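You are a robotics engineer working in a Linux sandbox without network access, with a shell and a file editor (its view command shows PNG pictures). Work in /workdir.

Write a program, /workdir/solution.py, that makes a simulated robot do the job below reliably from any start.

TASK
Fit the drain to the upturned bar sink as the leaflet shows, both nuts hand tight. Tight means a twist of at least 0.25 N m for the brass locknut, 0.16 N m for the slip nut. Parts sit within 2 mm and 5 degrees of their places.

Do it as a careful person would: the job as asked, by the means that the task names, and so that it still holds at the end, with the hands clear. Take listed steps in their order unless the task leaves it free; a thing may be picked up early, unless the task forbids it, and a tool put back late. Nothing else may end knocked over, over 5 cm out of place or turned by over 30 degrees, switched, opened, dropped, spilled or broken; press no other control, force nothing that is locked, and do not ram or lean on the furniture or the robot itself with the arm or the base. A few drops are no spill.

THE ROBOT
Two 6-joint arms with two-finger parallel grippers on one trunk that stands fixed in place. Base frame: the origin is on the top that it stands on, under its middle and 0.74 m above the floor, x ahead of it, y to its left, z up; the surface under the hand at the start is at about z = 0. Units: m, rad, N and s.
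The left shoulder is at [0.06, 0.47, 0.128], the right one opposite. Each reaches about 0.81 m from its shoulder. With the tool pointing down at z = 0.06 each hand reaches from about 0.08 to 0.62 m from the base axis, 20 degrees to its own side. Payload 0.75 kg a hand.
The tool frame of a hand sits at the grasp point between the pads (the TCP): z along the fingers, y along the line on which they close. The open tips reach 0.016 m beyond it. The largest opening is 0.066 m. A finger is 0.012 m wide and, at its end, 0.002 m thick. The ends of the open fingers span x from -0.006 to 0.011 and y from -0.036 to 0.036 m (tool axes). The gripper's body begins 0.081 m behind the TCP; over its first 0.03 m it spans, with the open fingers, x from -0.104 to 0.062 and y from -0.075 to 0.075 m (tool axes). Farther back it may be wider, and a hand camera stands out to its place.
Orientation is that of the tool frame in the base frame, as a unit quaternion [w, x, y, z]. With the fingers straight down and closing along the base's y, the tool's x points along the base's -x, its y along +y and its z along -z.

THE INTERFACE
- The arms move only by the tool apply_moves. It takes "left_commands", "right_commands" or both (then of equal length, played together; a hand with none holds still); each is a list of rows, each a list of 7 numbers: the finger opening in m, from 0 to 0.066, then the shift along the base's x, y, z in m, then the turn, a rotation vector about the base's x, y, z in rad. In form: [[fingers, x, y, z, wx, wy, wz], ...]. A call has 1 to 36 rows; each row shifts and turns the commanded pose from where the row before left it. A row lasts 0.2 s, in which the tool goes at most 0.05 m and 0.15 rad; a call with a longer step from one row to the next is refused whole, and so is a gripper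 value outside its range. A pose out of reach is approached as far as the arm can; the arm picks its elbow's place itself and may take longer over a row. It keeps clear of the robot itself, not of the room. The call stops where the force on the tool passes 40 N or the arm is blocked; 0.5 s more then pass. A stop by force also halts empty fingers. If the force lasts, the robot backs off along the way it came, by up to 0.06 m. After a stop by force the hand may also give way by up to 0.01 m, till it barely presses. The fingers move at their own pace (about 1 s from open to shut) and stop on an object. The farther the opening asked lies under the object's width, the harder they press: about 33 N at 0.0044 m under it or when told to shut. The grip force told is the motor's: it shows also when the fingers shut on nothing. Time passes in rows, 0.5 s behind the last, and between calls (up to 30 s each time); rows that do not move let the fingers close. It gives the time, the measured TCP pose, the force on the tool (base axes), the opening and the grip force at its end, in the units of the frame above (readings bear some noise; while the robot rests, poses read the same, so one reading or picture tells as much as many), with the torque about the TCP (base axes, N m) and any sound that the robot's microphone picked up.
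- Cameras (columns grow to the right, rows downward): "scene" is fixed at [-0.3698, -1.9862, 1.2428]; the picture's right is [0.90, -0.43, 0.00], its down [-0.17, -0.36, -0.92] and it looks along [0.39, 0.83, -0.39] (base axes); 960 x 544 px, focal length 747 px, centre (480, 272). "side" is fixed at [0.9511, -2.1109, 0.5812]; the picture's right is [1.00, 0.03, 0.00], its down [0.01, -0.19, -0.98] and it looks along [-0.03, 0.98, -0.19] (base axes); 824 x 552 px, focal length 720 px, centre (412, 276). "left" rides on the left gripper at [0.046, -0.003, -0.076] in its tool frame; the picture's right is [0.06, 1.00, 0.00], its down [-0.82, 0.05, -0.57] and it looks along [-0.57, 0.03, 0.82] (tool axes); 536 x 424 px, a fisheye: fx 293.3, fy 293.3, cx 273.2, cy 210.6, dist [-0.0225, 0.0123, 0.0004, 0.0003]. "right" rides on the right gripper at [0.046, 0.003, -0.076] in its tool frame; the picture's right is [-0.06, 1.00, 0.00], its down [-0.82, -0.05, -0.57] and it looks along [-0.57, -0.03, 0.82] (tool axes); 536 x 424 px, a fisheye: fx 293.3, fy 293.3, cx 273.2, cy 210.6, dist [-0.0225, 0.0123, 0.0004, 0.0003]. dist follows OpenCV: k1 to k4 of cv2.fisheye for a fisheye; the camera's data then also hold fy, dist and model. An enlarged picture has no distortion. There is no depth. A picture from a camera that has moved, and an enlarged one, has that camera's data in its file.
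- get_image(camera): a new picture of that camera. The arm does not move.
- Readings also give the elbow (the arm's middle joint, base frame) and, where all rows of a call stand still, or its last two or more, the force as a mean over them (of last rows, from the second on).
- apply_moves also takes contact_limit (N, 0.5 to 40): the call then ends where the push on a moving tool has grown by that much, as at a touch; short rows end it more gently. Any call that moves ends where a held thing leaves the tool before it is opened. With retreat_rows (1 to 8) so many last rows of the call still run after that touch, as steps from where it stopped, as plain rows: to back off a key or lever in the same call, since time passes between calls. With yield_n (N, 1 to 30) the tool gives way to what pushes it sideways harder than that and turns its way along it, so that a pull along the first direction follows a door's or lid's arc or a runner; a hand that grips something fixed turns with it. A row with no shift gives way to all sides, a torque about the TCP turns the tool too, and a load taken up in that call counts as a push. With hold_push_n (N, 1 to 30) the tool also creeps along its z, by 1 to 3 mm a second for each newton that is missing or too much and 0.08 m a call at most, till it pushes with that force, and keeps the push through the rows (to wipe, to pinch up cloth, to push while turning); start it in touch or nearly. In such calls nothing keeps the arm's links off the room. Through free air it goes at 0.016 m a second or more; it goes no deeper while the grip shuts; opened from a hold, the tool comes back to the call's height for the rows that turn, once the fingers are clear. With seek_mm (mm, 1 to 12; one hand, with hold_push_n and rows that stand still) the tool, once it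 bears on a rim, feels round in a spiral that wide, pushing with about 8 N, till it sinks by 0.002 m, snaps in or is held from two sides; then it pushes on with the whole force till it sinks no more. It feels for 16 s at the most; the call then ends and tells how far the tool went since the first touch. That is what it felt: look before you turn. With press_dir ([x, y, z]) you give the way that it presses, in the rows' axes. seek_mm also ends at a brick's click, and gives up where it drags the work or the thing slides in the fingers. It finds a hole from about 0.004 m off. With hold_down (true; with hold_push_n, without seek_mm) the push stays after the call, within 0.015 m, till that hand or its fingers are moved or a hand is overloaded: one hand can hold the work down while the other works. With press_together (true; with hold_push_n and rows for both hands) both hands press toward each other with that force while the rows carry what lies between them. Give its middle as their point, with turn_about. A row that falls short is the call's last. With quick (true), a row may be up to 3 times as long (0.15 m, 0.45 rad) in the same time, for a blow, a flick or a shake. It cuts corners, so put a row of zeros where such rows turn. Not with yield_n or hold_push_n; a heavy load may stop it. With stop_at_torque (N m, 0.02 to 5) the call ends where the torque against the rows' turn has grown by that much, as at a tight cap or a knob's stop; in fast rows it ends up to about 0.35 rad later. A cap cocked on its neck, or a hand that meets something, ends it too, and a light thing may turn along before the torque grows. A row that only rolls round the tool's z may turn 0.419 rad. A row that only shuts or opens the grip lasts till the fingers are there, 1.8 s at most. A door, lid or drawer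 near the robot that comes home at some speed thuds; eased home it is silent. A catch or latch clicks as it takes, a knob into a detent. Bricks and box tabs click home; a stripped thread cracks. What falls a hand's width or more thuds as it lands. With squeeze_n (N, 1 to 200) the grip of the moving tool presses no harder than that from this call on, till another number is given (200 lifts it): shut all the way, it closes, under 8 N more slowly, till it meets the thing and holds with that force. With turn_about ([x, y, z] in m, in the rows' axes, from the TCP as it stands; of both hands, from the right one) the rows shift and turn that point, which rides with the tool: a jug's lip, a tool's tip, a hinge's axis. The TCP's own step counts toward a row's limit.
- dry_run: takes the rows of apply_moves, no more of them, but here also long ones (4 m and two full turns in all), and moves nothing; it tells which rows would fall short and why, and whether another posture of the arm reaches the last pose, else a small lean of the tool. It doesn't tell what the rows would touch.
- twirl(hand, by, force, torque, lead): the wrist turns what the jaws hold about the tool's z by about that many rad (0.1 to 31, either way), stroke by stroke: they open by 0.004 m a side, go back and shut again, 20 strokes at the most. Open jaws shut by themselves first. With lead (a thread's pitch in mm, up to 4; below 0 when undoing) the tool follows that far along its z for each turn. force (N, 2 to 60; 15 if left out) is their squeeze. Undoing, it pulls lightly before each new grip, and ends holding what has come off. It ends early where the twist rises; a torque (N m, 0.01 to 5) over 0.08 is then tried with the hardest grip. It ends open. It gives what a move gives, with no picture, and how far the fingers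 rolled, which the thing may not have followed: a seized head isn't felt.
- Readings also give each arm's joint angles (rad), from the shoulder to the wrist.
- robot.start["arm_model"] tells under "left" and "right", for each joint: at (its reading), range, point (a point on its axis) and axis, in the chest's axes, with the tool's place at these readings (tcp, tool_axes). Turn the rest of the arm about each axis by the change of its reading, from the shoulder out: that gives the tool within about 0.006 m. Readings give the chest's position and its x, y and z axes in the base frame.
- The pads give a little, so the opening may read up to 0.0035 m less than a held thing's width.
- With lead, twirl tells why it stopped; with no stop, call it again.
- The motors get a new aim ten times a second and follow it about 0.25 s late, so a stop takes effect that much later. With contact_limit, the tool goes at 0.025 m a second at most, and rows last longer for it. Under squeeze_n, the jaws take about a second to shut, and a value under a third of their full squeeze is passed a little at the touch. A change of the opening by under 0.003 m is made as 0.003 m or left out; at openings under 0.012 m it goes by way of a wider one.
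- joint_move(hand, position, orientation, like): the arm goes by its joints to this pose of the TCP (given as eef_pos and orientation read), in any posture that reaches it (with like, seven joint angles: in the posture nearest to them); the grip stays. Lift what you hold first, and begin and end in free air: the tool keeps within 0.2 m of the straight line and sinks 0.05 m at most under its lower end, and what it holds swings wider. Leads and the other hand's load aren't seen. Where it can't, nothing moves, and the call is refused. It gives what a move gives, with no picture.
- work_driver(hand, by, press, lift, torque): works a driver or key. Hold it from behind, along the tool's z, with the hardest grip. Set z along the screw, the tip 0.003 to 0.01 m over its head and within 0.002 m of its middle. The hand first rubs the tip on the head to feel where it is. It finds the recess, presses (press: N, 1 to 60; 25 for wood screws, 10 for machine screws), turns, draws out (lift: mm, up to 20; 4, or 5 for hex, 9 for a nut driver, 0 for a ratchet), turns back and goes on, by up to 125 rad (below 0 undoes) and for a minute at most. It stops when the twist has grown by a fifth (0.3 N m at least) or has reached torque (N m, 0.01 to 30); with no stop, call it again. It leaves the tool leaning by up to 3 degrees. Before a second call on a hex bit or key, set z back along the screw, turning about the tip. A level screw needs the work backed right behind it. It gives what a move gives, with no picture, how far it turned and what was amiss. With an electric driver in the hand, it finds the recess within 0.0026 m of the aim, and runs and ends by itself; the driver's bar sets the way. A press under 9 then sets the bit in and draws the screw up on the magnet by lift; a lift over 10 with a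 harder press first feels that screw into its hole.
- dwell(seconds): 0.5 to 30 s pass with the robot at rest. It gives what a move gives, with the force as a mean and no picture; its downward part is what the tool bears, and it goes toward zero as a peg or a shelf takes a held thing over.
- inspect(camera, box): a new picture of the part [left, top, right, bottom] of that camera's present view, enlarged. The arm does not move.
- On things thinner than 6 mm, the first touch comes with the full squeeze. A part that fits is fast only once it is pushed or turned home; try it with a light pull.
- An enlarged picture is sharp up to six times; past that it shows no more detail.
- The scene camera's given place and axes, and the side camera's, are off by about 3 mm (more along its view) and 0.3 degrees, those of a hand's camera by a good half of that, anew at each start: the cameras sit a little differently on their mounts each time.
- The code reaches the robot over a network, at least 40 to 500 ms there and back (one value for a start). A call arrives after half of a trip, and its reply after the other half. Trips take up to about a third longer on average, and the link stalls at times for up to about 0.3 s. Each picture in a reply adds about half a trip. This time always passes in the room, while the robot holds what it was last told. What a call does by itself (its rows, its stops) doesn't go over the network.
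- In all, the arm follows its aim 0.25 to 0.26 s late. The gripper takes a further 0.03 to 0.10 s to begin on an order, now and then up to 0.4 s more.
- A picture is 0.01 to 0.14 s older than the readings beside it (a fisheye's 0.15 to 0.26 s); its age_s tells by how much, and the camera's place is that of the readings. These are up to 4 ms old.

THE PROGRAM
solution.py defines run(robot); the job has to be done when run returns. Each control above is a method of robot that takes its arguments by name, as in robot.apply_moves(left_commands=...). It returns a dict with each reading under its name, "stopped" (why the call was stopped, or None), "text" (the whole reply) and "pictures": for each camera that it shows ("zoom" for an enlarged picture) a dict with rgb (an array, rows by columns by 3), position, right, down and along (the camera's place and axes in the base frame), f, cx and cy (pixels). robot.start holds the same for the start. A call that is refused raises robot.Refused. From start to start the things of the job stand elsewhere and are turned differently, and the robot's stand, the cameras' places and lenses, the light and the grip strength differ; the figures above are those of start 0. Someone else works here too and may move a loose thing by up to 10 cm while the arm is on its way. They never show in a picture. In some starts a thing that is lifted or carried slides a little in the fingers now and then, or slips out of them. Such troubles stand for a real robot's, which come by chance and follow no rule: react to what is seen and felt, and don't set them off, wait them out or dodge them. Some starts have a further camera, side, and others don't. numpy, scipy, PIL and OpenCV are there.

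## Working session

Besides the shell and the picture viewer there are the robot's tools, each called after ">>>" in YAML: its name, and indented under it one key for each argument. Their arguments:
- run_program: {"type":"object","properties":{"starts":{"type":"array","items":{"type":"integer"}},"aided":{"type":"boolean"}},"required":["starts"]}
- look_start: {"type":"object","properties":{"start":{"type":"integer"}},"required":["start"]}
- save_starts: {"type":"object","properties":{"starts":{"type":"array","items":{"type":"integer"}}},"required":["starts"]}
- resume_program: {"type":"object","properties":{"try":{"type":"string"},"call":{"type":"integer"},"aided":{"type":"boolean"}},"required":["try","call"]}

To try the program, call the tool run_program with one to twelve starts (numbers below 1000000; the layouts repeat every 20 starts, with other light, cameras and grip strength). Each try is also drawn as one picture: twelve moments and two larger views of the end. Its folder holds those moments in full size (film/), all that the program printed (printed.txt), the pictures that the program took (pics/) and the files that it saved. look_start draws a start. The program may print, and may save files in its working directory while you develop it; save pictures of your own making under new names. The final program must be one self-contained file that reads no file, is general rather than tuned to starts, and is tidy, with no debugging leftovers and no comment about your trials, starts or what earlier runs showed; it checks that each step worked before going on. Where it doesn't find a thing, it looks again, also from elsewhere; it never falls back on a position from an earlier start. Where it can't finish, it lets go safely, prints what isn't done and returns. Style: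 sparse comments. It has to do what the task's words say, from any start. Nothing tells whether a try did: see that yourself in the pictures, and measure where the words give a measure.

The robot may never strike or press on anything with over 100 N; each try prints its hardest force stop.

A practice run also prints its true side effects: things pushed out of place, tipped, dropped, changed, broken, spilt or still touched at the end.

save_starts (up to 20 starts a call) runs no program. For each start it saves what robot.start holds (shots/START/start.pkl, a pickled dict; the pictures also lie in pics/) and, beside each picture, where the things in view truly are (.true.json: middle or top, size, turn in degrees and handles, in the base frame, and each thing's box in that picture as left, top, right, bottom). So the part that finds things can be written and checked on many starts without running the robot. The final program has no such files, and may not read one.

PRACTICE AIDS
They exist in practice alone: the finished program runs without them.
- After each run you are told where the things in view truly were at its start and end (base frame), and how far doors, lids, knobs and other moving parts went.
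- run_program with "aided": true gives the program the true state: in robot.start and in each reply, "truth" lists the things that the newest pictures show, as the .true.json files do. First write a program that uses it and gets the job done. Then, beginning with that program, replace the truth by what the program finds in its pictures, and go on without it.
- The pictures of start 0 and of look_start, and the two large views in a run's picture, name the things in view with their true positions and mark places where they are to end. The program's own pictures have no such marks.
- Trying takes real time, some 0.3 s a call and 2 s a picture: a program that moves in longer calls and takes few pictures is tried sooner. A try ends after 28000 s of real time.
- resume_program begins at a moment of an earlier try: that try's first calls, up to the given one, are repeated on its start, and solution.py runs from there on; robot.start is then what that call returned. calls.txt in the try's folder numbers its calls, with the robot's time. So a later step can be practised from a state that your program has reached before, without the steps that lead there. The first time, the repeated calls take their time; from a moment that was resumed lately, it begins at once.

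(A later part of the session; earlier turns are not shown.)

```bash
cd /workdir/dev; wc -l m_*.py d_log.py build.sh; cat build.sh; cat m_arm.py
```

```text
  275 m_arm.py
   50 m_find.py
  238 m_fit.py
   30 m_hand.py
  238 m_job.py
   85 m_room.py
  254 m_see.py
   37 m_top.py
   73 d_log.py
    5 build.sh
 1285 total
#!/bin/bash
# build.sh EXP [RUN SNAP] : modules + dev logging + experiment -> solution.py
cd /workdir/dev; cat $(for m in m_arm m_see m_find m_hand m_room m_job m_fit m_top; do [ -f $m.py ] && echo $m.py; done) d_log.py $1.py > ../solution.py
if [ -n "$2" ]; then echo "SNAP = '$(cat ../runs/$2/snap_$3.txt)'" >> ../solution.py; cut -d' ' -f1 ../runs/$2/snap_$3.txt; fi
python3 -m py_compile ../solution.py
from itertools import product

import cv2
import numpy as np
from numpy.lib.stride_tricks import sliding_window_view
from scipy.ndimage import maximum_filter1d
from scipy.optimize import least_squares
from scipy.spatial.transform import Rotation

UP = np.array([0.0, 0.0, 1.0])
OPEN = 0.066
SHANK_TOP = 0.151


def frame(R, p):
    T = np.eye(4)
    T[:3, :3], T[:3, 3] = R, p
    return T


def turn(v):
    return cv2.Rodrigues(np.array(v, float))[0]


def turn_of(R):
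    if R.trace() < 2.9:
        return Rotation.from_matrix(R).as_rotvec()
    v = np.array([R[2, 1] - R[1, 2], R[0, 2] - R[2, 0], R[1, 0] - R[0, 1]]) / 2
    return unit(v) * np.arcsin(np.linalg.norm(v))


def twist(A, B):
    """The shift and the turn from pose A to pose B."""
    return np.r_[B[:3, 3] - A[:3, 3], turn_of(B[:3, :3] @ A[:3, :3].T)]


def apply(T, P):
    return np.asarray(P) @ T[:3, :3].T + T[:3, 3]


def inverse(T):
    return frame(T[:3, :3].T, -T[:3, :3].T @ T[:3, 3])


def level(T, height):
    return upright([*T[:2, 3], height], heading(T))


def shifted(T, d):
    return frame(T[:3, :3], T[:3, 3] + d)


def lifted(T, height):
    return shifted(T, T[:3, 2] * height)


def unit(v):
    return v / (np.linalg.norm(v, axis=-1, keepdims=True) + 1e-12)


def angle(a, b):
    return np.arctan2(np.linalg.norm(np.cross(a, b)), a @ b)


def swing(a, b):
    """The shortest turn that takes direction a to direction b."""
    return turn(unit(np.cross(a, b)) * angle(a, b))


def pointing(yaw, lean=0.0):
    """Tool down with its camera looking toward yaw, the fingers leaning that way."""
    return turn(UP * yaw) @ turn([0, -lean, 0]) @ np.diag([-1.0, 1.0, -1.0])


def upright(p, yaw=0.0):
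    return frame(turn(UP * yaw), p)


def heading(T):
    return np.arctan2(T[1, 0], T[0, 0])


def tilt(T):
    return angle(T[:3, 2], UP)


class Failed(Exception):
    """A step did not work out; it may be tried again."""


class Stopped(Failed):
    """A move ended early."""


class Arm:
    """One arm, driven in joint space so that the friction lag and the zero error of each joint can be cancelled."""

    JOINTS = [0, 1, 3, 4, 5, 6]

    def __init__(self, robot, name):
        self.robot, self.name = robot, name
        start = robot.start
        model = start["arm_model"][name]
        chest = frame(np.array(start["chest axes"]).T, start["chest position"])
        self.zero = np.array(model["at"])[self.JOINTS]
        self.limits = np.array(model["range"])[self.JOINTS]
        self.axes = unit(np.array(model["axis"])[self.JOINTS]) @ chest[:3, :3].T
        self.points = apply(chest, np.array(model["point"])[self.JOINTS])
        self.home = chest @ frame(turn(turn_of(np.array(model["tool_axes"]).T)), model["tcp"])
        self.shoulder = self.points[1]
        self.bias, self.friction, self.opening = np.zeros(6), np.full(6, 0.7), OPEN
        self.read(start)
        self.anchor()
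        if angle(self.pose[:3, 2], -UP) < 0.025:
            self.aim = self.solve(frame(swing(self.pose[:3, 2], -UP) @ self.pose[:3, :3], self.pose[:3, 3]), self.q)

    def read(self, reply):
        w, x, y, z = reply[self.name + "_orientation"]
        self.angles = np.array(reply[self.name + "_joint angles"])[self.JOINTS]
        self.place(frame(Rotation.from_quat([x, y, z, w]).as_matrix(), reply[self.name + "_eef_pos"]))
        self.width = reply[self.name + "_gripper_width"]
        self.force = np.array(reply[self.name + "_force"])
        self.torque = np.array(reply[self.name + "_wrist_torque"])
        self.reply = reply

    def place(self, pose):
        """Refines the coarsely read joint angles by a pose reading."""
        F, J = self.forward(self.angles)
        weight = np.array([16.0, 16, 16, 2, 2, 2])
        J = J * weight[:, None]
        self.q = self.angles + np.linalg.solve(J.T @ J + np.eye(6), J.T @ (weight * twist(F, pose))) + self.bias
        self.pose = self.forward(self.q)[0]

    def rebias(self, bias):
        self.q, self.bias = self.q - self.bias + bias, bias
        self.pose = self.forward(self.q)[0]

    def anchor(self):
        self.aim = self.q - self.bias
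        self.slack = np.array([0.5, 0.4, 0.3, 0.5, 0.5, 0.5])

    def chain(self, q):
        """The tool's pose, and the axis and a point of each joint."""
        R, p, axes, points = np.eye(3), np.zeros(3), [], []
        for axis, point, by in zip(self.axes, self.points, q - self.zero):
            axes.append(R @ axis)
            points.append(R @ point + p)
            R = R @ turn(axis * by)
            p = points[-1] - R @ point
        return frame(R, p) @ self.home, np.array(axes), np.array(points)

    def forward(self, q):
        T, axes, points = self.chain(q)
        return T, np.vstack([np.cross(axes, T[:3, 3] - points).T, axes.T])

    def solve(self, T, q):
        q = np.array(q, float)
        for _ in range(25):
            F, J = self.forward(q)
            e = twist(F, T)
            if np.abs(e).max() < 1e-5:
                return q
            step = np.linalg.solve(J.T @ J + 1e-6 * np.eye(6), J.T @ e)
            q += step * min(1.0, 0.5 / np.abs(step).max())
        return None

    def posture(self, T):
        """Joint angles for a pose, elbow up and wrist well bent; None where it is out of easy reach."""
        wrist = T[:3, 3] - 0.2 * T[:3, 2] - self.shoulder
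        if not 0.21 < np.linalg.norm(wrist) < 0.584:
            return None
        q = np.array([np.arctan2(wrist[1], wrist[0]) * self.axes[0, 2], 0.2, 1.4, 0.0, 1.4, 0.0])
        F, J = self.forward(q)
        x = F[:3, :3].T @ swing(T[:3, 2], F[:3, 2]) @ T[:3, 0]
        q[5] = np.arctan2(x[1], x[0]) * np.sign(J[3:, 5] @ F[:3, 2])
        q = self.solve(T, q)
        if q is None:
            return None
        if q[4] < 0:
            q[3:] = q[3] + np.pi, -q[4], q[5] + np.pi
        q = (q + np.pi) % (2 * np.pi) - np.pi
        inside = (q > self.limits[:, 0] + 0.1).all() and (q < self.limits[:, 1] - 0.1).all()
        return q if inside and q[4] > 0.42 and abs(q[3]) < 1.9 and abs(q[5]) < 2.7 else None

    def nearest(self, T):
        """A pose and its joint angles, drawn in toward the shoulder or out from it until it is in reach."""
        inward = unit((self.shoulder - T[:3, 3]) * [1, 1, 0])
        for by in (0, *np.arange(0.02, 0.3, 0.02), -0.04, -0.08, -0.12):
            q = self.posture(shifted(T, inward * by))
            if q is not None:
                return shifted(T, inward * by), q
        return T, None

    def bearing(self, p):
        return np.arctan2(p[1] - self.shoulder[1], p[0] - self.shoulder[0])

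    def band(self, q):
        """How far each joint's aim has to go back before the joint follows; it grows with the load."""
        points = self.chain(q)[2]
        lever = np.hypot(*(points[4] - self.shoulder)[:2])
        return self.friction * [0.007, 0.010 + 0.087 * lever, 0.009 + 0.03 * lever, 0.005, 0.007, 0.005]

    def gauge(self):
        """Measures the friction by going to and fro."""
        middle, lag = self.q, np.zeros(6)
        for way in (1, -1, 1, -1):
            self.follow([middle + way * np.array([0.02, -0.025, 0.04, 0.04, 0.04, 0.04]) * t for t in (0.4, 0.8, 1)])
            lag += way * (self.aim - self.q) * [1, -1, 1, 1, 1, 1] / 2
        self.friction = np.clip(0.85 * lag * self.friction / self.band(middle), 0.4, [1, 1.3, 1.1, 1, 1, 1])

    def follow(self, path, **options):
        """Runs through joint angles, one set a row."""
        path = list(path)
        while path:
            q, aim, slack, rows = self.q, self.aim, self.slack, []
            turned, lag, before = q, slack * self.band(q), self.forward(aim)[0]
            while path and len(rows) < 30:
                goal = path.pop(0)
                moved = np.abs(goal - turned) > 0.0012
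                slack = np.where(moved, goal < turned, slack)
                turned = np.where(moved, goal, turned)
                new = slack * self.band(goal)
                aim, lag, q = aim + goal - q + lag - new, new, goal
                after = self.forward(aim)[0]
                step, before = twist(before, after), after
                parts = int(max(np.linalg.norm(step[:3]) / 0.049, np.linalg.norm(step[3:]) / 0.149)) + 1
                rows += [step / parts] * parts
            start = self.q
            self.rows(rows, **options)
            moved = self.q - start
            wound = np.clip(self.slack - (aim - self.aim - moved) / self.band(self.q), 0, 1)
            self.slack, self.aim = np.where(np.abs(moved) > 0.003, slack, wound), aim

    def rows(self, rows, **options):
        rows = [[self.opening, *map(float, row)] for row in rows]
        self.read(self.robot.apply_moves(**{self.name + "_commands": rows}, **options))
        if self.reply["stopped"]:
            self.anchor()
            raise Stopped(f"the {self.name} arm was {self.reply['stopped']}")

    def line(self, *goals, step=0.02, **options):
        path, T, q = [], self.pose, self.q
        for goal in goals:
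            way = twist(T, goal)
            count = int(max(np.linalg.norm(way[:3]) / step, np.linalg.norm(way[3:]) / 0.11)) + 1
            for t in np.arange(1, count + 1) / count:
                q = self.solve(frame(turn(way[3:] * t) @ T[:3, :3], T[:3, 3] + way[:3] * t), q)
                if q is None or q[2] < 0.3 or q[4] < 0.2:
                    raise Failed(f"the {self.name} arm cannot reach there")
                path.append(q)
            T = goal
        self.follow(path + [q], **options)

    def nudge(self, shift, point):
        """A small shift of a point that rides with the tool, by elbow and wrist alone: they stick least."""
        J = self.forward(self.q)[1]
        J = J[:3] + np.cross(J[3:].T, self.pose[:3, :3] @ point).T
        step = np.zeros(6)
        step[2:5] = np.linalg.solve(J[:, 2:5], shift)
        if -0.004 < step[2] < 0:
            step[2:5] = 0, *np.linalg.solve(J[:2, 3:5], shift[:2])
        count = int(np.linalg.norm(shift) / 0.002) + 1
        self.follow([self.q + step * t / count for t in (*range(1, count + 1), count)])

    def roll(self, by, sink=0.0, **options):
        """Turns the tool about its own z, clockwise as it looks, and moves it that far along z."""
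        count = int(abs(by) / 0.4) + 1
        before = self.forward(self.aim)[0]
        after = lifted(before, sink) @ frame(turn(UP * by), np.zeros(3))
        self.rows([np.r_[before[:3, 2] * sink, before[:3, 2] * by] / count] * count, **options)
        self.aim = self.solve(after, self.aim - [0, 0, 0, 0, 0, by])

    def fingers(self, opening, squeeze=200):
        self.opening = opening
        self.rows([np.zeros(6)], squeeze_n=squeeze)
```

```bash
cd /workdir/dev; cat m_see.py m_find.py
```

```text
def camera_of(picture):
    axes = np.array([picture["right"], picture["down"], picture["along"]]).T
    return frame(turn(turn_of(axes)), picture["position"])


class View:
    """A hand camera's picture."""

    def __init__(self, picture, tool, mount, width):
        self.tool, self.pose, self.width = tool, tool @ mount, width
        self.eye = self.pose[:3, 3]
        self.f, self.centre = picture["f"], np.array([picture["cx"], picture["cy"]])
        self.dist = picture["dist"] if picture.get("model") == "fisheye" else None
        self.rgb = picture["rgb"]
        self.size = np.array(self.rgb.shape[1::-1])
        self.log = cv2.GaussianBlur(np.log(self.rgb.astype(np.float32) + 25), (0, 0), 0.7)

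    def project(self, P):
        X = (P - self.eye) @ self.pose[:3, :3]
        if self.dist is None:
            gain = 1 / np.maximum(X[..., 2], 1e-3)
        else:
            r = np.hypot(X[..., 0], X[..., 1]) + 1e-12
            t = np.arctan2(r, X[..., 2])
            gain = t * np.polyval([*self.dist[::-1], 1.0], t * t) / r
        return self.centre + self.f * X[..., :2] * gain[..., None]

    def sample(self, uv):
        grid = (uv - 0.5).astype(np.float32)
        return cv2.remap(self.log, grid, None, cv2.INTER_LINEAR, borderMode=cv2.BORDER_REPLICATE)

    def inside(self, uv):
        ok = ((uv > 3) & (uv < self.size - 3)).all(-1)
        return ok if self.dist is None else ok & (np.linalg.norm(uv - self.centre, axis=-1) < 305)

    def on_finger(self, P, margin=0.001):
        """Whether the line of sight through each point meets a finger, taken as a wedge."""
        eye = apply(inverse(self.tool), self.eye)
        ray = apply(inverse(self.tool), P) - eye
        hit = np.zeros(P.shape[:-1], bool)
        for side in (1, -1):
            enter, leave = np.zeros(hit.shape), np.full(hit.shape, 99.0)
            for *normal, limit in ((0, 0, 1, 0.016), (0, -side, 0, -self.width / 2),
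                                   (-1, 0, 0.166, 0.0049), (1, 0, 0.166, 0.011),
                                   (0, side, 0.55, 0.011 + self.width / 2)):
                rate, room = ray @ normal, limit + margin - eye @ normal
                t = room / np.where(np.abs(rate) < 1e-9, 1e-9, rate)
                enter = np.where(rate < 0, np.maximum(enter, t), enter)
                leave = np.where(rate < 0, leave, np.minimum(leave, t))
            hit |= enter < leave
        return hit


def circle(count):
    a = (np.arange(count) + 0.5) * 2 * np.pi / count
    return np.c_[np.cos(a), np.sin(a), 0 * a]


class Lathe:
    """A turned shape, in mm: tubes (inner r, outer r, foot z, top z), and the rims and walls that show as edges.

    tone weighs the log colour channels so that the shape stands out from what lies round it.
    """

    def __init__(self, tubes, rims, walls, tone):
        self.tubes = np.array(tubes, float) / 1000
        self.rims = np.array(rims, float) / 1000
        self.walls = np.array(walls, float).reshape(-1, 3) / 1000
        self.tone = np.array(tone, float)
        self.radius = self.tubes[:, 1].max()
        self.foot, self.top = self.tubes[:, 2].min(), self.tubes[:, 3].max()

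    def at(self, height):
        """The same shape, moved along its axis."""
        z = np.array([0, 0, height, height])
        return Lathe(1000 * (self.tubes + z), 1000 * (self.rims + z[1:3]), 1000 * (self.walls + z[1:]), self.tone)

    def hides(self, eye, P, beyond=1.0, grow=0.0):
        ray = (P - eye)[:, None]
        r0, r1, z0, z1 = (self.tubes + grow * np.array([-1, 1, -1, 1])).T
        rise = np.where(np.abs(ray[..., 2]) < 1e-9, 1e-9, ray[..., 2])
        a, b = (z0 - eye[2]) / rise, (z1 - eye[2]) / rise
        enter, leave = np.maximum(np.minimum(a, b), 0), np.minimum(np.maximum(a, b), beyond)
        flat = ray[..., :2]
        nearest = np.clip(-(flat @ eye[:2]) / ((flat * flat).sum(-1) + 1e-12), enter, leave)
        r = [np.linalg.norm(eye[:2] + flat * t[..., None], axis=-1) for t in (enter, leave, nearest)]
        return ((enter < leave) & (np.maximum(r[0], r[1]) > r0) & (r[2] < r1)).any(1)

    def lines(self, eye):
        ring = circle(64)
        P = [ring * r + UP * z for r, z in self.rims]
        tangent = [np.cross(UP, ring)] * len(P)
        for r, z0, z1 in self.walls:
            z = np.linspace(z0, z1, int((z1 - z0) / 0.003) + 3)[1:-1, None]
            for side in (1, -1):
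                a = np.arctan2(eye[1], eye[0]) + side * np.arccos(min(1, r / (np.hypot(*eye[:2]) + 1e-9)))
                P.append(np.array([np.cos(a), np.sin(a), 0]) * r + UP * z)
                tangent.append(np.tile(UP, (len(z), 1)))
        return np.concatenate(P), np.concatenate(tangent)

    def outline(self, eye):
        """Edge points, the way across each edge, and +1 or -1 where that way leaves or enters the shape."""
        P, tangent = self.lines(eye)
        across = unit(np.cross(tangent, P - eye))
        seen = ~self.hides(eye, P, grow=-0.00008)
        ahead, behind = (self.hides(eye, P + across * d, 9.0) for d in (0.0003, -0.0003))
        return P, across, behind * 1.0 - ahead, seen


class Flat:
    """Straight edges, each given by its two ends in mm and the way out of the shape."""

    def __init__(self, edges, spacing, thickness=0.0, tone=(-0.33, -0.33, -0.33)):
        self.thickness, self.tone = thickness, np.array(tone)
        P, along, out = [], [], []
        for a, b, way in np.array(edges, float) / 1000:
            t = np.linspace(0, 1, int(np.linalg.norm(b - a) / spacing) + 3)[1:-1, None]
            P.append(a + (b - a) * t)
            along.append(np.tile(b - a, (len(t), 1)))
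            out.append(np.tile(way, (len(t), 1)))
        self.P, self.along, self.out = np.concatenate(P), np.concatenate(along), np.concatenate(out)

    def outline(self, eye):
        P = self.P - UP * self.thickness * (((eye - self.P) * self.out).sum(1) > 0)[:, None]
        across = unit(np.cross(self.along, P - eye))
        return P, across, np.sign((across * self.out).sum(1)), np.ones(len(P), bool)


def finger_edges(width):
    edges = []
    for y in (500 * width, -500 * width):
        edges += [((-1.5, y, 16), (7.6, y, 16), (0, 0, 1)), ((-2.4, y, 15), (-8.2, y, -20), (-1, 0, 0)),
                  ((8.4, y, 15), (15.8, y, -8), (1, 0, 0))]
    return Flat(edges, 0.0012)


def oblong(x, y, middle, z):
    return ([((2 - x, middle + s * y, z), (x - 2, middle + s * y, z), (0, s, 0)) for s in (1, -1)] +
            [((s * x, middle - y + 1, z), (s * x, middle + y - 1, z), (s, 0, 0)) for s in (1, -1)])


def ring(thickness, tone):
    return Lathe([(24.25, 30, -thickness, 0)], [(r, z) for r in (24.25, 30) for z in (0, -thickness)], [], tone)


PADS = Flat(oblong(54.3, 15.25, 59.85, -43) + oblong(54.3, 15.25, -59.85, -43), 0.003, 0.0008)
BOARD = Flat(oblong(130, 95, 0, 0), 0.01, 0.012, (0.7, 0, -0.3))
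SHANK = Lathe([(15.1, 20.5, -44.5, 0), (15.1, 22.9, -44.5, -17.7)],
              [(15.1, 0), (20.5, 0), (22.9, -17.7), (22.9, -44.5)], [(22.9, -44, -19)], (0.8, 0, -0.8))
GASKET = ring(3.1, (-0.4, -0.4, -0.2))
WASHER = ring(1.5, (1, -1, 0))
LOCKNUT = Lathe([(24, 28.7, -11.8, 0), (24, 30, -11.8, -10.8)],
                [(24, 0), (28.7, 0), (24, -11.8), (30, -11.8)], [], (0, 0.9, -0.9))
SLIP_NUT = Lathe([(21.3, 25.5, -18.3, 0), (16.44, 25.5, -2.8, 0)],
                 [(16.44, 0), (25.5, 0), (16.44, -2.8), (25.5, -18.3)], [], (-0.3, 0, 1))
TAILPIECE = Lathe([(14.95, 15.9, -98, 0), (15, 19, -99.1, -96), (13.5, 14.5, -108, -99)],
                  [(14.95, 0), (15.9, 0), (19, -96), (19, -99.1), (15.9, -96)], [(15.9, -95, -2)], (0, 0, 0))
BORE = Lathe([(0, 14.95, -0.3, 0)], [(14.95, 0), (14.95, -0.3)], [], (-0.2, -0.2, -0.1))


def edge_profiles(view, shapes, T, others, reach, fingers):
    """For each visible edge point of the shapes at pose T, the evidence of an edge along the line across it."""
    eye = apply(inverse(T), view.eye)
    found = []
    for shape in shapes:
        P, across, sign, seen = shape.outline(eye)
        for solid in shapes:
            if solid is not shape and isinstance(solid, Lathe):
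                seen = seen & ~solid.hides(eye, P, grow=0.0007)
        P, across = apply(T, P), across @ T[:3, :3].T
        for solid, place in others:
            seen = seen & ~solid.hides(apply(inverse(place), view.eye), apply(inverse(place), P), grow=0.0007)
        seen = seen & view.inside(view.project(P))
        if fingers:
            seen &= ~view.on_finger(P)
        found.append((P[seen], across[seen], sign[seen], np.tile(shape.tone, (seen.sum(), 1))))
    P, across, sign, tone = (np.concatenate(column) for column in zip(*found))
    if len(P) < 20:
        return None
    uv = view.project(P)
    side = view.project(P + 1e-4 * np.cross(across, unit(P - view.eye))) - uv
    side = unit(side)
    normal = np.c_[side[:, 1], -side[:, 0]]
    normal *= np.sign(((view.project(P + 1e-4 * across) - uv) * normal).sum(1))[:, None]
    line = uv[:, None] + np.arange(-reach - 1, reach + 2)[:, None] * normal[:, None]
    colour = sum(view.sample(line + k * side[:, None]) for k in (-1.5, 0, 1.5)) / 3
    change = colour[:, 2:] - colour[:, :-2]
    strength = np.sqrt((change ** 2).mean(-1))
    agrees = -(change * tone[:, None]).sum(-1) * sign[:, None]
    strength *= np.where(agrees > 0, 1.0, np.where(agrees < 0, 0.35, 0.8))
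    slope = np.stack([((view.project(P + 1e-5 * np.eye(3)[k]) - uv) * normal).sum(1) / 1e-5 for k in range(3)], 1)
    return strength, np.c_[slope, np.cross(P - T[:3, 3], slope)], (P, uv, normal)


def crests(strength):
    """Sub-pixel places of the local maxima along each line, and how much each counts, from 0 to 1."""
    a, b, c = strength[:, :-2], strength[:, 1:-1], strength[:, 2:]
    worth = np.where((b >= a) & (b > c), b * b / (b * b + 0.07 ** 2), 0.0)
    place = np.arange(b.shape[1]) - b.shape[1] // 2 + 0.5 * (a - c) / np.minimum(a - 2 * b + c, -1e-9)
    return np.where(worth > 0, place, 99.0), worth


def fit(view, shapes, guess, spread, others=(), fingers=True, search=True):
    """The pose near a guess at which the shapes' edges best meet the picture's, and the share of them that do.

    spread holds how far off the guess may be: three shifts and three turns, in the base axes.
    """
    rng = np.random.default_rng(0)
    spread = np.array(spread, float) + 1e-9
    T, x = guess, np.zeros(6)

    def posed(x):
        return frame(turn(x[3:]) @ guess[:3, :3], guess[:3, 3] + x[:3])

    cover = np.diag(spread ** 2)
    for stage in range(5 if search else 0):
        seen = edge_profiles(view, shapes, T, others, 30, fingers)
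        if seen is None:
            return T, 0.0
        strength, J = seen[:2]
        worth, start = crests(strength)[1].astype(np.float32), x
        for _ in range(2):
            tries = rng.multivariate_normal(np.zeros(6), cover, 700, method="eigh")
            tries[0] = 0
            offsets = (x - start + tries) @ J.T
            blur = float(np.clip(0.3 * offsets.std(0).mean(), 0.8, 4.0))
            table = np.zeros_like(worth)
            for k in range(-int(2.5 * blur), int(2.5 * blur) + 1):
                table = np.maximum(table, np.roll(worth, k, 1) * np.exp(-0.5 * (k / blur) ** 2))
            table[:, [0, -1]] = 0
            index = np.clip(np.rint(offsets).astype(int) + table.shape[1] // 2, 0, table.shape[1] - 1)
            score = table[np.arange(len(J)), index].mean(1) - 0.003 * (((x + tries) / spread) ** 2).sum(1)
            best = tries[np.argsort(-score)[:25]]
            x = x + best[:8].mean(0)
            cover = 0.25 * cover + 0.9 * np.cov(best.T)
        T = posed(x)
    for tolerance in (2.0, 1.3, 0.9, 0.7):
        seen = edge_profiles(view, shapes, T, others, 6, fingers)
        if seen is None:
            return T, 0.0
        strength, J = seen[:2]
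        place, worth = crests(strength)
        rows, step = np.arange(len(J)), np.zeros(6)
        for _ in range(4):
            weight = worth / (1 + ((place - (J @ step)[:, None]) / tolerance) ** 2) ** 2
            pick = weight.argmax(1)
            w = weight[rows, pick]
            H = J.T @ (J * w[:, None]) + np.diag(1 / spread ** 2)
            step = np.linalg.solve(H, J.T @ (w * place[rows, pick]) - x / spread ** 2)
        x = x + step
        T = posed(x)
    return T, float((worth * (np.abs(place - (J @ step)[:, None]) < 1.0)).max(1).sum() / max(len(J), 60))


def scan(view, shapes, height, yaws=(0.0,), step=0.002, count=4):
    """The likeliest upright poses of the shapes at a height, with their scores.

    The picture is unrolled round the plumb line through the camera, where going round is a mere shift.
    """
    down, round_ = np.meshgrid(np.arange(400) * 0.0033, np.arange(1080) * np.pi / 540, indexing="ij")
    rays = view.eye + 0.15 * np.dstack([np.sin(down) * np.cos(round_), np.sin(down) * np.sin(round_), -np.cos(down)])
    uv = view.project(rays)
    colour = view.sample(uv)
    colour[~view.inside(uv) | view.on_finger(rays, 0.002)] = np.nan
    stride = max(1, round(step / 0.002))
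    windows = sliding_window_view(np.tile(colour, (1, 2, 1)), 1080, axis=1)[..., ::stride]
    eye, found = UP * view.eye[2], []
    for reach, yaw in product(np.arange(0, min(0.45, 2.2 * (eye[2] - height)), step), yaws):
        T = frame(turn(UP * yaw), [reach, 0, height])
        score, known, total = 0.0, 0, 0
        for shape in shapes:
            P, across, sign, seen = shape.outline(apply(inverse(T), eye))
            keep = np.flatnonzero(seen & (sign != 0))[::2]
            sides = []
            for way in (-1, 1):
                X = apply(T, P[keep] + way * step * (sign[:, None] * across)[keep]) - eye
                row = np.rint(np.arctan2(np.hypot(X[:, 0], X[:, 1]), -X[:, 2]) / 0.0033).astype(int)
                column = np.rint(np.arctan2(X[:, 1], X[:, 0]) * 540 / np.pi).astype(int)
                sides.append(windows[np.minimum(row, 399), column % 1080])
            change = sides[0] - sides[1]
            contrast = shape.tone.astype(np.float32) @ change if shape.tone.any() else np.abs(change).mean(1)
            score = score + np.nansum(np.tanh(contrast / 0.25), 0)
            known, total = known + np.isfinite(contrast).sum(0), total + len(keep)
        score = score / np.maximum(known, 0.7 * total + 1)
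        for k in np.flatnonzero((score >= maximum_filter1d(score, 41, mode="wrap")) & (score > 0.2)):
            found.append((score[k], k * stride * np.pi / 540, T))
    best = []
    for score, bearing, T in sorted(found, key=lambda item: -item[0])[:600]:
        T = frame(turn(UP * bearing), view.eye * [1, 1, 0]) @ T
        if len(best) < count and all(np.linalg.norm(T[:3, 3] - U[:3, 3]) > 0.025 for U, _ in best):
            best.append((T, float(score)))
    return best


def stands_out(view, shape, T, others):
    """How much a ring's top differs from what lies round it in the way that its colour should, from -1 to 1."""
    inner, outer = (apply(T, circle(48) * (shape.radius + d)) for d in (-0.003, 0.006))
    seen = view.inside(view.project(outer)) & ~view.on_finger(inner) & ~view.on_finger(outer)
    for (solid, place), P in product(others, (inner, outer)):
        seen &= ~solid.hides(apply(inverse(place), view.eye), apply(inverse(place), P))
    inner, outer = view.sample(view.project(np.array([inner, outer])))
    return float(np.tanh((inner - outer)[seen] @ shape.tone / 0.25).sum() / max(seen.sum(), 12))
```

```bash
cd /workdir/dev; cat m_hand.py m_room.py m_job.py
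```

```text
class Hand(Arm):
    """An arm with its camera, whose place on the gripper is taken from where it sees the fingertips."""

    def __init__(self, robot, name):
        super().__init__(robot, name)
        picture = robot.start["pictures"][name]
        self.told = self.mount = inverse(self.pose) @ camera_of(picture)
        self.lens = View(picture, np.eye(4), self.told, OPEN)

    def find_fingers(self):
        view = self.look()
        T, support = fit(view, [finger_edges(self.width)], view.tool, [0.002] * 3 + [0] * 3, fingers=False)
        if support > 0.6:
            self.mount = inverse(T) @ view.pose
        return support > 0.6

    def look(self, at=None, radius=0.045):
        """A wide picture, or an enlarged one of the ball round a point."""
        if at is None:
            picture = self.robot.get_image(camera=self.name)["pictures"][self.name]
        else:
            lens, at = self.lens, apply(inverse(self.pose), at)
            half = np.clip(lens.f * radius / np.linalg.norm(at - lens.eye), 45, 205)
            middle = np.clip(lens.project(at), half + 1, lens.size - half - 1)
            box = [int(v) for v in (*(middle - half), *(middle + half))]
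            picture = self.robot.inspect(camera=self.name, box=box)["pictures"]["zoom"]
        self.place(camera_of(picture) @ inverse(self.told))
        return View(picture, self.pose, self.mount, self.width)


def grid(*axes):
    return np.array(list(product(*axes)), float) / 1000


BODY = np.vstack([grid((-30, 0, 30), np.linspace(-75, 75, 7), (-73, -115)),
                  grid((45, 62), (-25, 0, 25), (-70, -115)),
                  grid((-55, -80, -104), (-30, 0, 30), (-84, -140))])


def finger_points(opening):
    half = 500 * opening
    return np.vstack([grid((0.166 * z - 5, 13 - 0.3 * z), np.outer((1, -1), (half, half + 11 - 0.55 * z)).flat, [z])
                      for z in (16, 5, -15, -45)])


class Room:
    """What the arms have to keep clear of, as boxes with rounded upright edges."""

    def __init__(self):
        self.solids = {}
        self.put("table", np.eye(4), 2, 2, -1, 0)
        self.put("post", np.eye(4), 0.055, 0.055, 0, 1, 0.055)

    def put(self, name, T, x, y, foot, top, corner=0.0):
        self.solids[name] = inverse(lifted(T, (foot + top) / 2)), np.array([x, y]) - corner, (top - foot) / 2, corner

    def put_round(self, name, T, radius, foot, top):
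        self.put(name, T, radius, radius, foot, top, radius)

    def put_sink(self, S):
        self.put("rim", S, 0.13, 0.13, -SHANK_TOP, 0.006 - SHANK_TOP, 0.03)
        self.put("wall", S, 0.11, 0.11, -SHANK_TOP, -0.09, 0.03)
        self.put("sink", S, 0.1, 0.1, -0.09, SHANK.foot, 0.03)
        self.put_round("shank", S, 0.023, SHANK.foot, 0)

    def put_board(self, B):
        self.put("board", B, 0.13, 0.095, -0.012, 0)
        for y in (-0.064, -0.032, 0.032, 0.064):
            self.put(f"rail {y}", shifted(B, B[:3, :2] @ [-0.083, y]), 0.0385, 0.004, 0, 0.009)
        edge = apply(B, grid((-130, 130), (-95, 95), [0]))[:, 0].max()
        back = frame(turn([0, 0.44, 0]), [edge + 0.01, B[1, 3], 0])
        self.put("leaflet", shifted(back, back[:3, 0] * 0.1), 0.1, 0.25, 0, 0.3)

    def distance(self, P, without=()):
        nearest = np.full(len(P), 9.0)
        for name, (T, half, height, corner) in self.solids.items():
            if name not in without:
                X = np.abs(apply(T, P))
                side = X[:, :2] - half
                side = np.linalg.norm(np.maximum(side, 0), axis=1) + np.minimum(side.max(1), 0) - corner
                over = X[:, 2] - height
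                outside = np.hypot(np.maximum(side, 0), np.maximum(over, 0))
                nearest = np.minimum(nearest, outside + np.minimum(np.maximum(side, over), 0))
        return nearest

    def clearance(self, arm, q, points, without=()):
        """How near the arm, and some points that ride with its tool, come to anything."""
        T, _, joints = arm.chain(q)
        links = np.vstack([np.linspace(joints[2], joints[4], 8), apply(T, [[0, 0, -0.15]])])
        d = self.distance(np.vstack([links, apply(T, points)]), without)
        d[:len(links)] -= 0.04
        return d.min()

    def route(self, arm, goal, points):
        """Joint angles, row by row, on the lowest arch that keeps well clear."""
        end = arm.posture(goal)
        if end is None:
            raise Failed(f"the {arm.name} arm cannot reach there")
        routes = []
        for height in (0.0, 0.12, 0.18, 0.24, 0.3, 0.36):
            tops = [arm.nearest(shifted(T, UP * (height - T[2, 3])))[1] for T in (arm.pose, goal) if T[2, 3] < height]
            stops = [arm.q, *(q for q in tops if q is not None), end]
            path = [q for a, b in zip(stops, stops[1:])
                    for q in np.linspace(a, b, int(np.abs((b - a) / [0.08, 0.07, 0.08, 0.13, 0.13, 0.13]).max()) + 2)[1:]]
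            dense = [q for a, b in zip([arm.q] + path, path) for q in ((a + b) / 2, b)]
            clear = np.array([self.clearance(arm, q, points) for q in dense])
            routes.append(((np.maximum(0.035 - clear, 0) ** 2).sum() + 2e-6 * len(path), clear, path))
            if clear.min() > 0.035:
                break
        _, clear, path = min(routes, key=lambda route: route[0])
        if clear.min() < min(0.003, clear[0] - 0.002):
            raise Failed(f"the {arm.name} arm has no free way there")
        return path


class Part:
    """A part, the height of its top over the shank's when it is home, and how it is held.

    The pads meet it `inset` below its top, with the fingertips at `dip`; `lean` is the most that leaves a good view.
    """

    def __init__(self, name, shape, seat, width, inset, dip, lean, opening=OPEN, wall=0.0, squeeze=14, lead=None, tip=0.0):
        self.name, self.shape, self.seat, self.width = name, shape, seat, width
        self.inset, self.dip, self.lean, self.opening, self.wall = inset, dip, lean, opening, wall
        self.squeeze, self.tip, self.lead = squeeze, tip, UP * (shape.foot if lead is None else lead)
        self.pose = None

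    def hold(self, lean):
        """Its pose in the frame of a tool that leans from its axis."""
        R, x = pointing(0, lean), 0.003 + 0.002 * lean
        z = 0.016 - (self.dip - self.inset - (0.0083 - x) * np.sin(lean)) / np.cos(lean)
        return inverse(frame(R, -UP * self.inset - R @ [x, self.wall, z]))

    def zoom(self, hand, T):
        return hand.look(apply(T, UP * self.shape.foot / 2), max(0.045, -0.65 * self.shape.foot))


def grip(T, hold, yaw):
    """The pose of a tool that holds a round part at T."""
    return frame(swing(UP, T[:3, 2]) @ turn(UP * yaw), T[:3, 3]) @ inverse(hold)


def hold_of(tool, T):
    R = tool[:3, :3].T @ T[:3, :3]
    return frame(R @ turn(UP * np.arctan2(-R[1, 0], R[1, 1])), apply(inverse(tool), T[:3, 3]))


def spread(across, along, tip, yaw=0.0):
    return [across, across, along, tip, tip, yaw]


class Bench:
    """The two hands and what they know of the workplace."""

    def __init__(self, robot):
        self.left, self.right = Hand(robot, "left"), Hand(robot, "right")
        self.hand, self.room = self.left, Room()
        self.gasket = Part("gasket", GASKET, -0.0414, 0.0058, 0.0015, 0.0065, 0.7, opening=0.024, wall=0.0271, squeeze=12)
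        self.washer = Part("washer", WASHER, -0.039, 0.059, 0.001, 0.008, 0.7)
        self.locknut = Part("locknut", LOCKNUT, -0.025, 0.0585, 0.004, 0.01, 0.7, squeeze=20)
        self.tailpiece = Part("tailpiece", TAILPIECE, 0.1, 0.0305, 0.05, 0.06, 0.8, opening=0.05, squeeze=25, tip=0.11)
        self.slip_nut = Part("slip nut", SLIP_NUT, 0.005, 0.0495, 0.007, 0.015, 0.62, squeeze=20, lead=-0.0028, tip=0.12)
        self.gasket.rests, self.washer.rests, self.locknut.rests = (-0.0414, -0.015), (-0.039, -0.016), (-0.017, -0.006)
        self.tailpiece.rests, self.slip_nut.rests = (0.1,), (0.016,)
        self.parts = [self.gasket, self.washer, self.locknut, self.tailpiece, self.slip_nut]
        self.sink = self.board = self.held = self.hold = None
        self.stack, self.sights = {}, []

    def use(self, hand):
        if hand is not self.hand:
            self.park()
            self.hand = hand
        return hand

    def park(self):
        self.travel(frame(pointing(0), [0.3, self.hand.shoulder[1], 0.28]))

    def travel(self, goal):
        points = np.vstack([BODY, finger_points(self.hand.width)])
        if self.held:
            shape = self.held.shape
            points = np.vstack([points] + [apply(self.hold, circle(8) * shape.radius + UP * z)
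                                           for z in np.linspace(shape.foot, shape.top, 3)])
        self.hand.follow(self.room.route(self.hand, goal, points))

    def face(self, point, back, yaw=0.0, lean=0.0):
        """Points the hand at something from some way back, or from as near as it gets."""
        R = pointing(self.hand.bearing(point) + yaw, lean)
        self.travel(self.hand.nearest(frame(R, point - R @ [-0.2 * back, 0, back]))[0])

    def mark(self, part, T):
        part.pose = T
        self.room.solids.pop(part.name, None)
        if T is not None:
            self.room.put_round(part.name, T, part.shape.radius, part.shape.foot, 0)

    def mark_sink(self, S):
        self.sink = level(S, SHANK_TOP)
        self.room.put_sink(self.sink)
        for part, height in self.stack.items():
            self.mark(part, lifted(self.sink, height))

    def around(self, but=None):
        """The shapes that may hide something."""
        found = [(part.shape, part.pose) for part in self.parts if part is not but and part.pose is not None]
        return found + ([(self.held.shape, self.hand.pose @ self.hold)] if self.held not in (None, but) else [])

    def fit_sink(self, view, S, loose):
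        others = [(part.shape, lifted(S, height)) for part, height in self.stack.items()]
        others += [(self.held.shape, self.hand.pose @ self.hold)] if self.held else []
        return fit(view, [PADS, SHANK], S, loose, others)

    def see_sink(self):
        """The sink as the hand sees it from where it is; None if it doesn't."""
        view, S, support = self.hand.look(), None, 0.0
        if self.sink is not None:
            S, support = self.fit_sink(view, self.sink, spread(0.007, 0.006, 0.04, 0.05))
        if support < 0.5:
            yaw = 0.0 if self.sink is None else heading(self.sink)
            for by, (T, _) in product((0, 0.35, -0.35, 0.7, -0.7, 1.05, -1.05, 1.5), scan(view, [SHANK], SHANK_TOP, count=3)):
                T, share = self.fit_sink(view, upright(T[:3, 3], yaw + by), spread(0.005, 0.008, 0.05, 0.12))
                if share > support:
                    S, support = T, share
                if support > 0.6:
                    break
        if support > 0.35:
            S, support = self.fit_sink(self.hand.look(apply(S, -0.03 * UP), 0.09), S, spread(0.002, 0.002, 0.015, 0.015))
        note("sink", support, None if S is None else S[:3, 3] * 1e3, None if S is None else deg(S[:3, :3]))
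        return S if support > 0.4 else None

    def find_sink(self):
        S = self.see_sink()
        if S is None:
            raise Failed("the sink is not to be seen")
        self.mark_sink(S)
        return S

    def calibrate(self, S):
        """Adds a sight of the sink, which stands level, and solves for the zero errors of all joints."""
        self.sights.append((self.hand, self.hand.q - self.hand.bias, inverse(self.hand.pose) @ S))

        def misfit(x):
            sink = upright([x[12], x[13], SHANK_TOP], x[14])
            errors = [twist(sink, hand.forward(q + (x[:6] if hand is self.left else x[6:12]))[0] @ seen)
                      for hand, q, seen in self.sights]
            return np.r_[(np.array(errors) / ([0.001] * 3 + [0.007] * 3)).ravel(), x[:12] / np.tile([0.025] * 5 + [0.08], 2)]

        known = S if self.sink is None else self.sink
        x = least_squares(misfit, np.r_[self.left.bias, self.right.bias, known[:2, 3], heading(known)], loss="soft_l1", f_scale=2).x
        self.left.rebias(x[:6])
        self.right.rebias(x[6:12])
        self.mark_sink(upright([x[12], x[13], 0], x[14]))
        note("  cal", x[:12] * 1e3, x[12:14] * 1e3, np.degrees(x[14]), misfit(x)[-18:-12])
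        self.last_misfit = misfit(x)

    def prepare(self):
        for hand in (self.right, self.left):
            self.hand = hand
            for _ in range(3):
                if hand.find_fingers():
                    break
                hand.roll(0.5)
            if hand is self.right:
                self.park()
        for x, y in ((0.28, 0.11), (0.36, 0.1), (0.2, 0.1), (0.28, 0.0), (0.3, 0.22)):
            self.face(np.array([x, y, SHANK_TOP]), 0.17)
            S = self.see_sink()
            if S is not None:
                break
        else:
            raise Failed("the sink is not to be seen")
        self.calibrate(S)
        for hand, views in ((self.left, ((0.05, 0, 0), (0.05, 1.2, 0.55), (0.05, 0, 0.55), (0.05, -1.2, 0.55))),
                            (self.right, ((0.12, 0, 0.3), (0.07, 0.3, 0.55), (0.07, -0.3, 0.55)))):
            self.use(hand)
            for k, (back, yaw, lean) in enumerate(views):
                self.face(apply(self.sink, 0.02 * UP), back, yaw, lean)
                if k == 0:
                    hand.gauge()
                S = self.see_sink()
                if S is not None:
                    self.calibrate(S)
        note("misfit", self.last_misfit[:-12].reshape(-1, 6), "friction", self.left.friction, self.right.friction)
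        self.survey()

    def survey(self):
        """Finds the board and the parts."""
        middle = self.sink[:3, 3] * [1, 1, 0] - [0.02, 0.26, 0]
        for dx, dy, yaw in ((0, 0, 0.3), (0.06, 0, 0), (-0.06, -0.05, 0.3), (0, -0.12, 0)):
            self.face(middle + [dx, dy, 0], 0.27, yaw)
            view = self.hand.look()
            if self.board is None:
                for T, _ in scan(view, [BOARD], 0.012, np.arange(0, np.pi, 0.08), 0.006, count=2):
                    T, support = fit(view, [BOARD], T, spread(0.006, 0.003, 0.015, 0.05))
                    note("board", support, T[:3, 3] * 1e3, deg(T[:3, :3]))
                    if support > 0.6:
                        self.board = upright([*T[:2, 3], 0.012], np.arctan(T[1, 0] / T[0, 0]))
                        self.room.put_board(self.board)
                        middle = self.board[:3, 3]
                        break
            for part in self.parts:
                if part.pose is None:
                    self.spot(part, view)
            if self.board is not None and all(part.pose is not None for part in self.parts):
                return
        if self.board is None:
            raise Failed("the board is not to be seen")

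    def refit(self, part, view, T, across, along):
        """Fits a part as it was thought to lie, and else as if it had tipped."""
        others = self.around(part)
        T1, support = fit(view, [part.shape], T, spread(across, along, 0.03), others)
        if support < 0.62 and part is not self.tailpiece:
            for way in ((0, 0, 0), *circle(4) * 0.3):
                guess = frame(turn(way), T[:3, 3])
                T2, share = fit(view, [part.shape], guess, spread(across + 0.001, along + 0.002, 0.1), others)
                if share > support + 0.08:
                    T1, support = T2, share - 0.04
        return T1, support

    def spot(self, part, view, floor=0.01):
        """Looks for a part all over a wide picture, and makes sure of it in an enlarged one."""
        shapes = [TAILPIECE, BORE] if part is self.tailpiece else [part.shape]
        for T, score in scan(view, shapes, floor - part.shape.foot + 0.003):
            sight = np.linspace(view.eye, apply(T, UP * (part.shape.foot + 0.015)), 40)
            if score < 0.4 or self.room.distance(sight, [other.name for other in self.parts]).min() < -0.005:
                continue
            T, support = fit(view, [part.shape], T, spread(0.004, 0.007, 0.03), self.around(part))
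            T, support = self.refit(part, part.zoom(self.hand, T), T, 0.002, 0.004)
            note("spot", part.name, score, support, T[:3, 3] * 1e3, np.degrees(tilt(T)), "err", err(part, T))
            if support > 0.5:
                self.mark(part, T)
                return True
        return False

    def search(self, part, near):
        """Looks for a part round where it was last, then all over the bench."""
        sink, board = self.sink[:3, 3], self.board[:3, 3]
        places = [near, board, board + [0.1, 0.03, 0], board + [-0.1, 0.03, 0], board + [0, -0.15, 0], sink,
                  sink + [0.15, -0.08, 0], sink + [-0.15, -0.05, 0], sink + [0, 0.18, 0], sink + [0.15, 0.08, 0]]
        for yaw, (x, y, _) in product((0.0, 0.9), places):
            self.use(self.right if y < sink[1] - 0.1 else self.left)
            try:
                self.hand.fingers(OPEN)
                self.face(np.array([x, y, 0.03]), 0.24 if self.hand is self.right else 0.3, yaw)
            except Failed:
                continue
            view = self.hand.look()
            if self.spot(part, view) or self.hand is self.left and self.spot(part, view, SHANK_TOP + SHANK.foot):
                return
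        raise Failed(f"the {part.name} is not to be seen")
```

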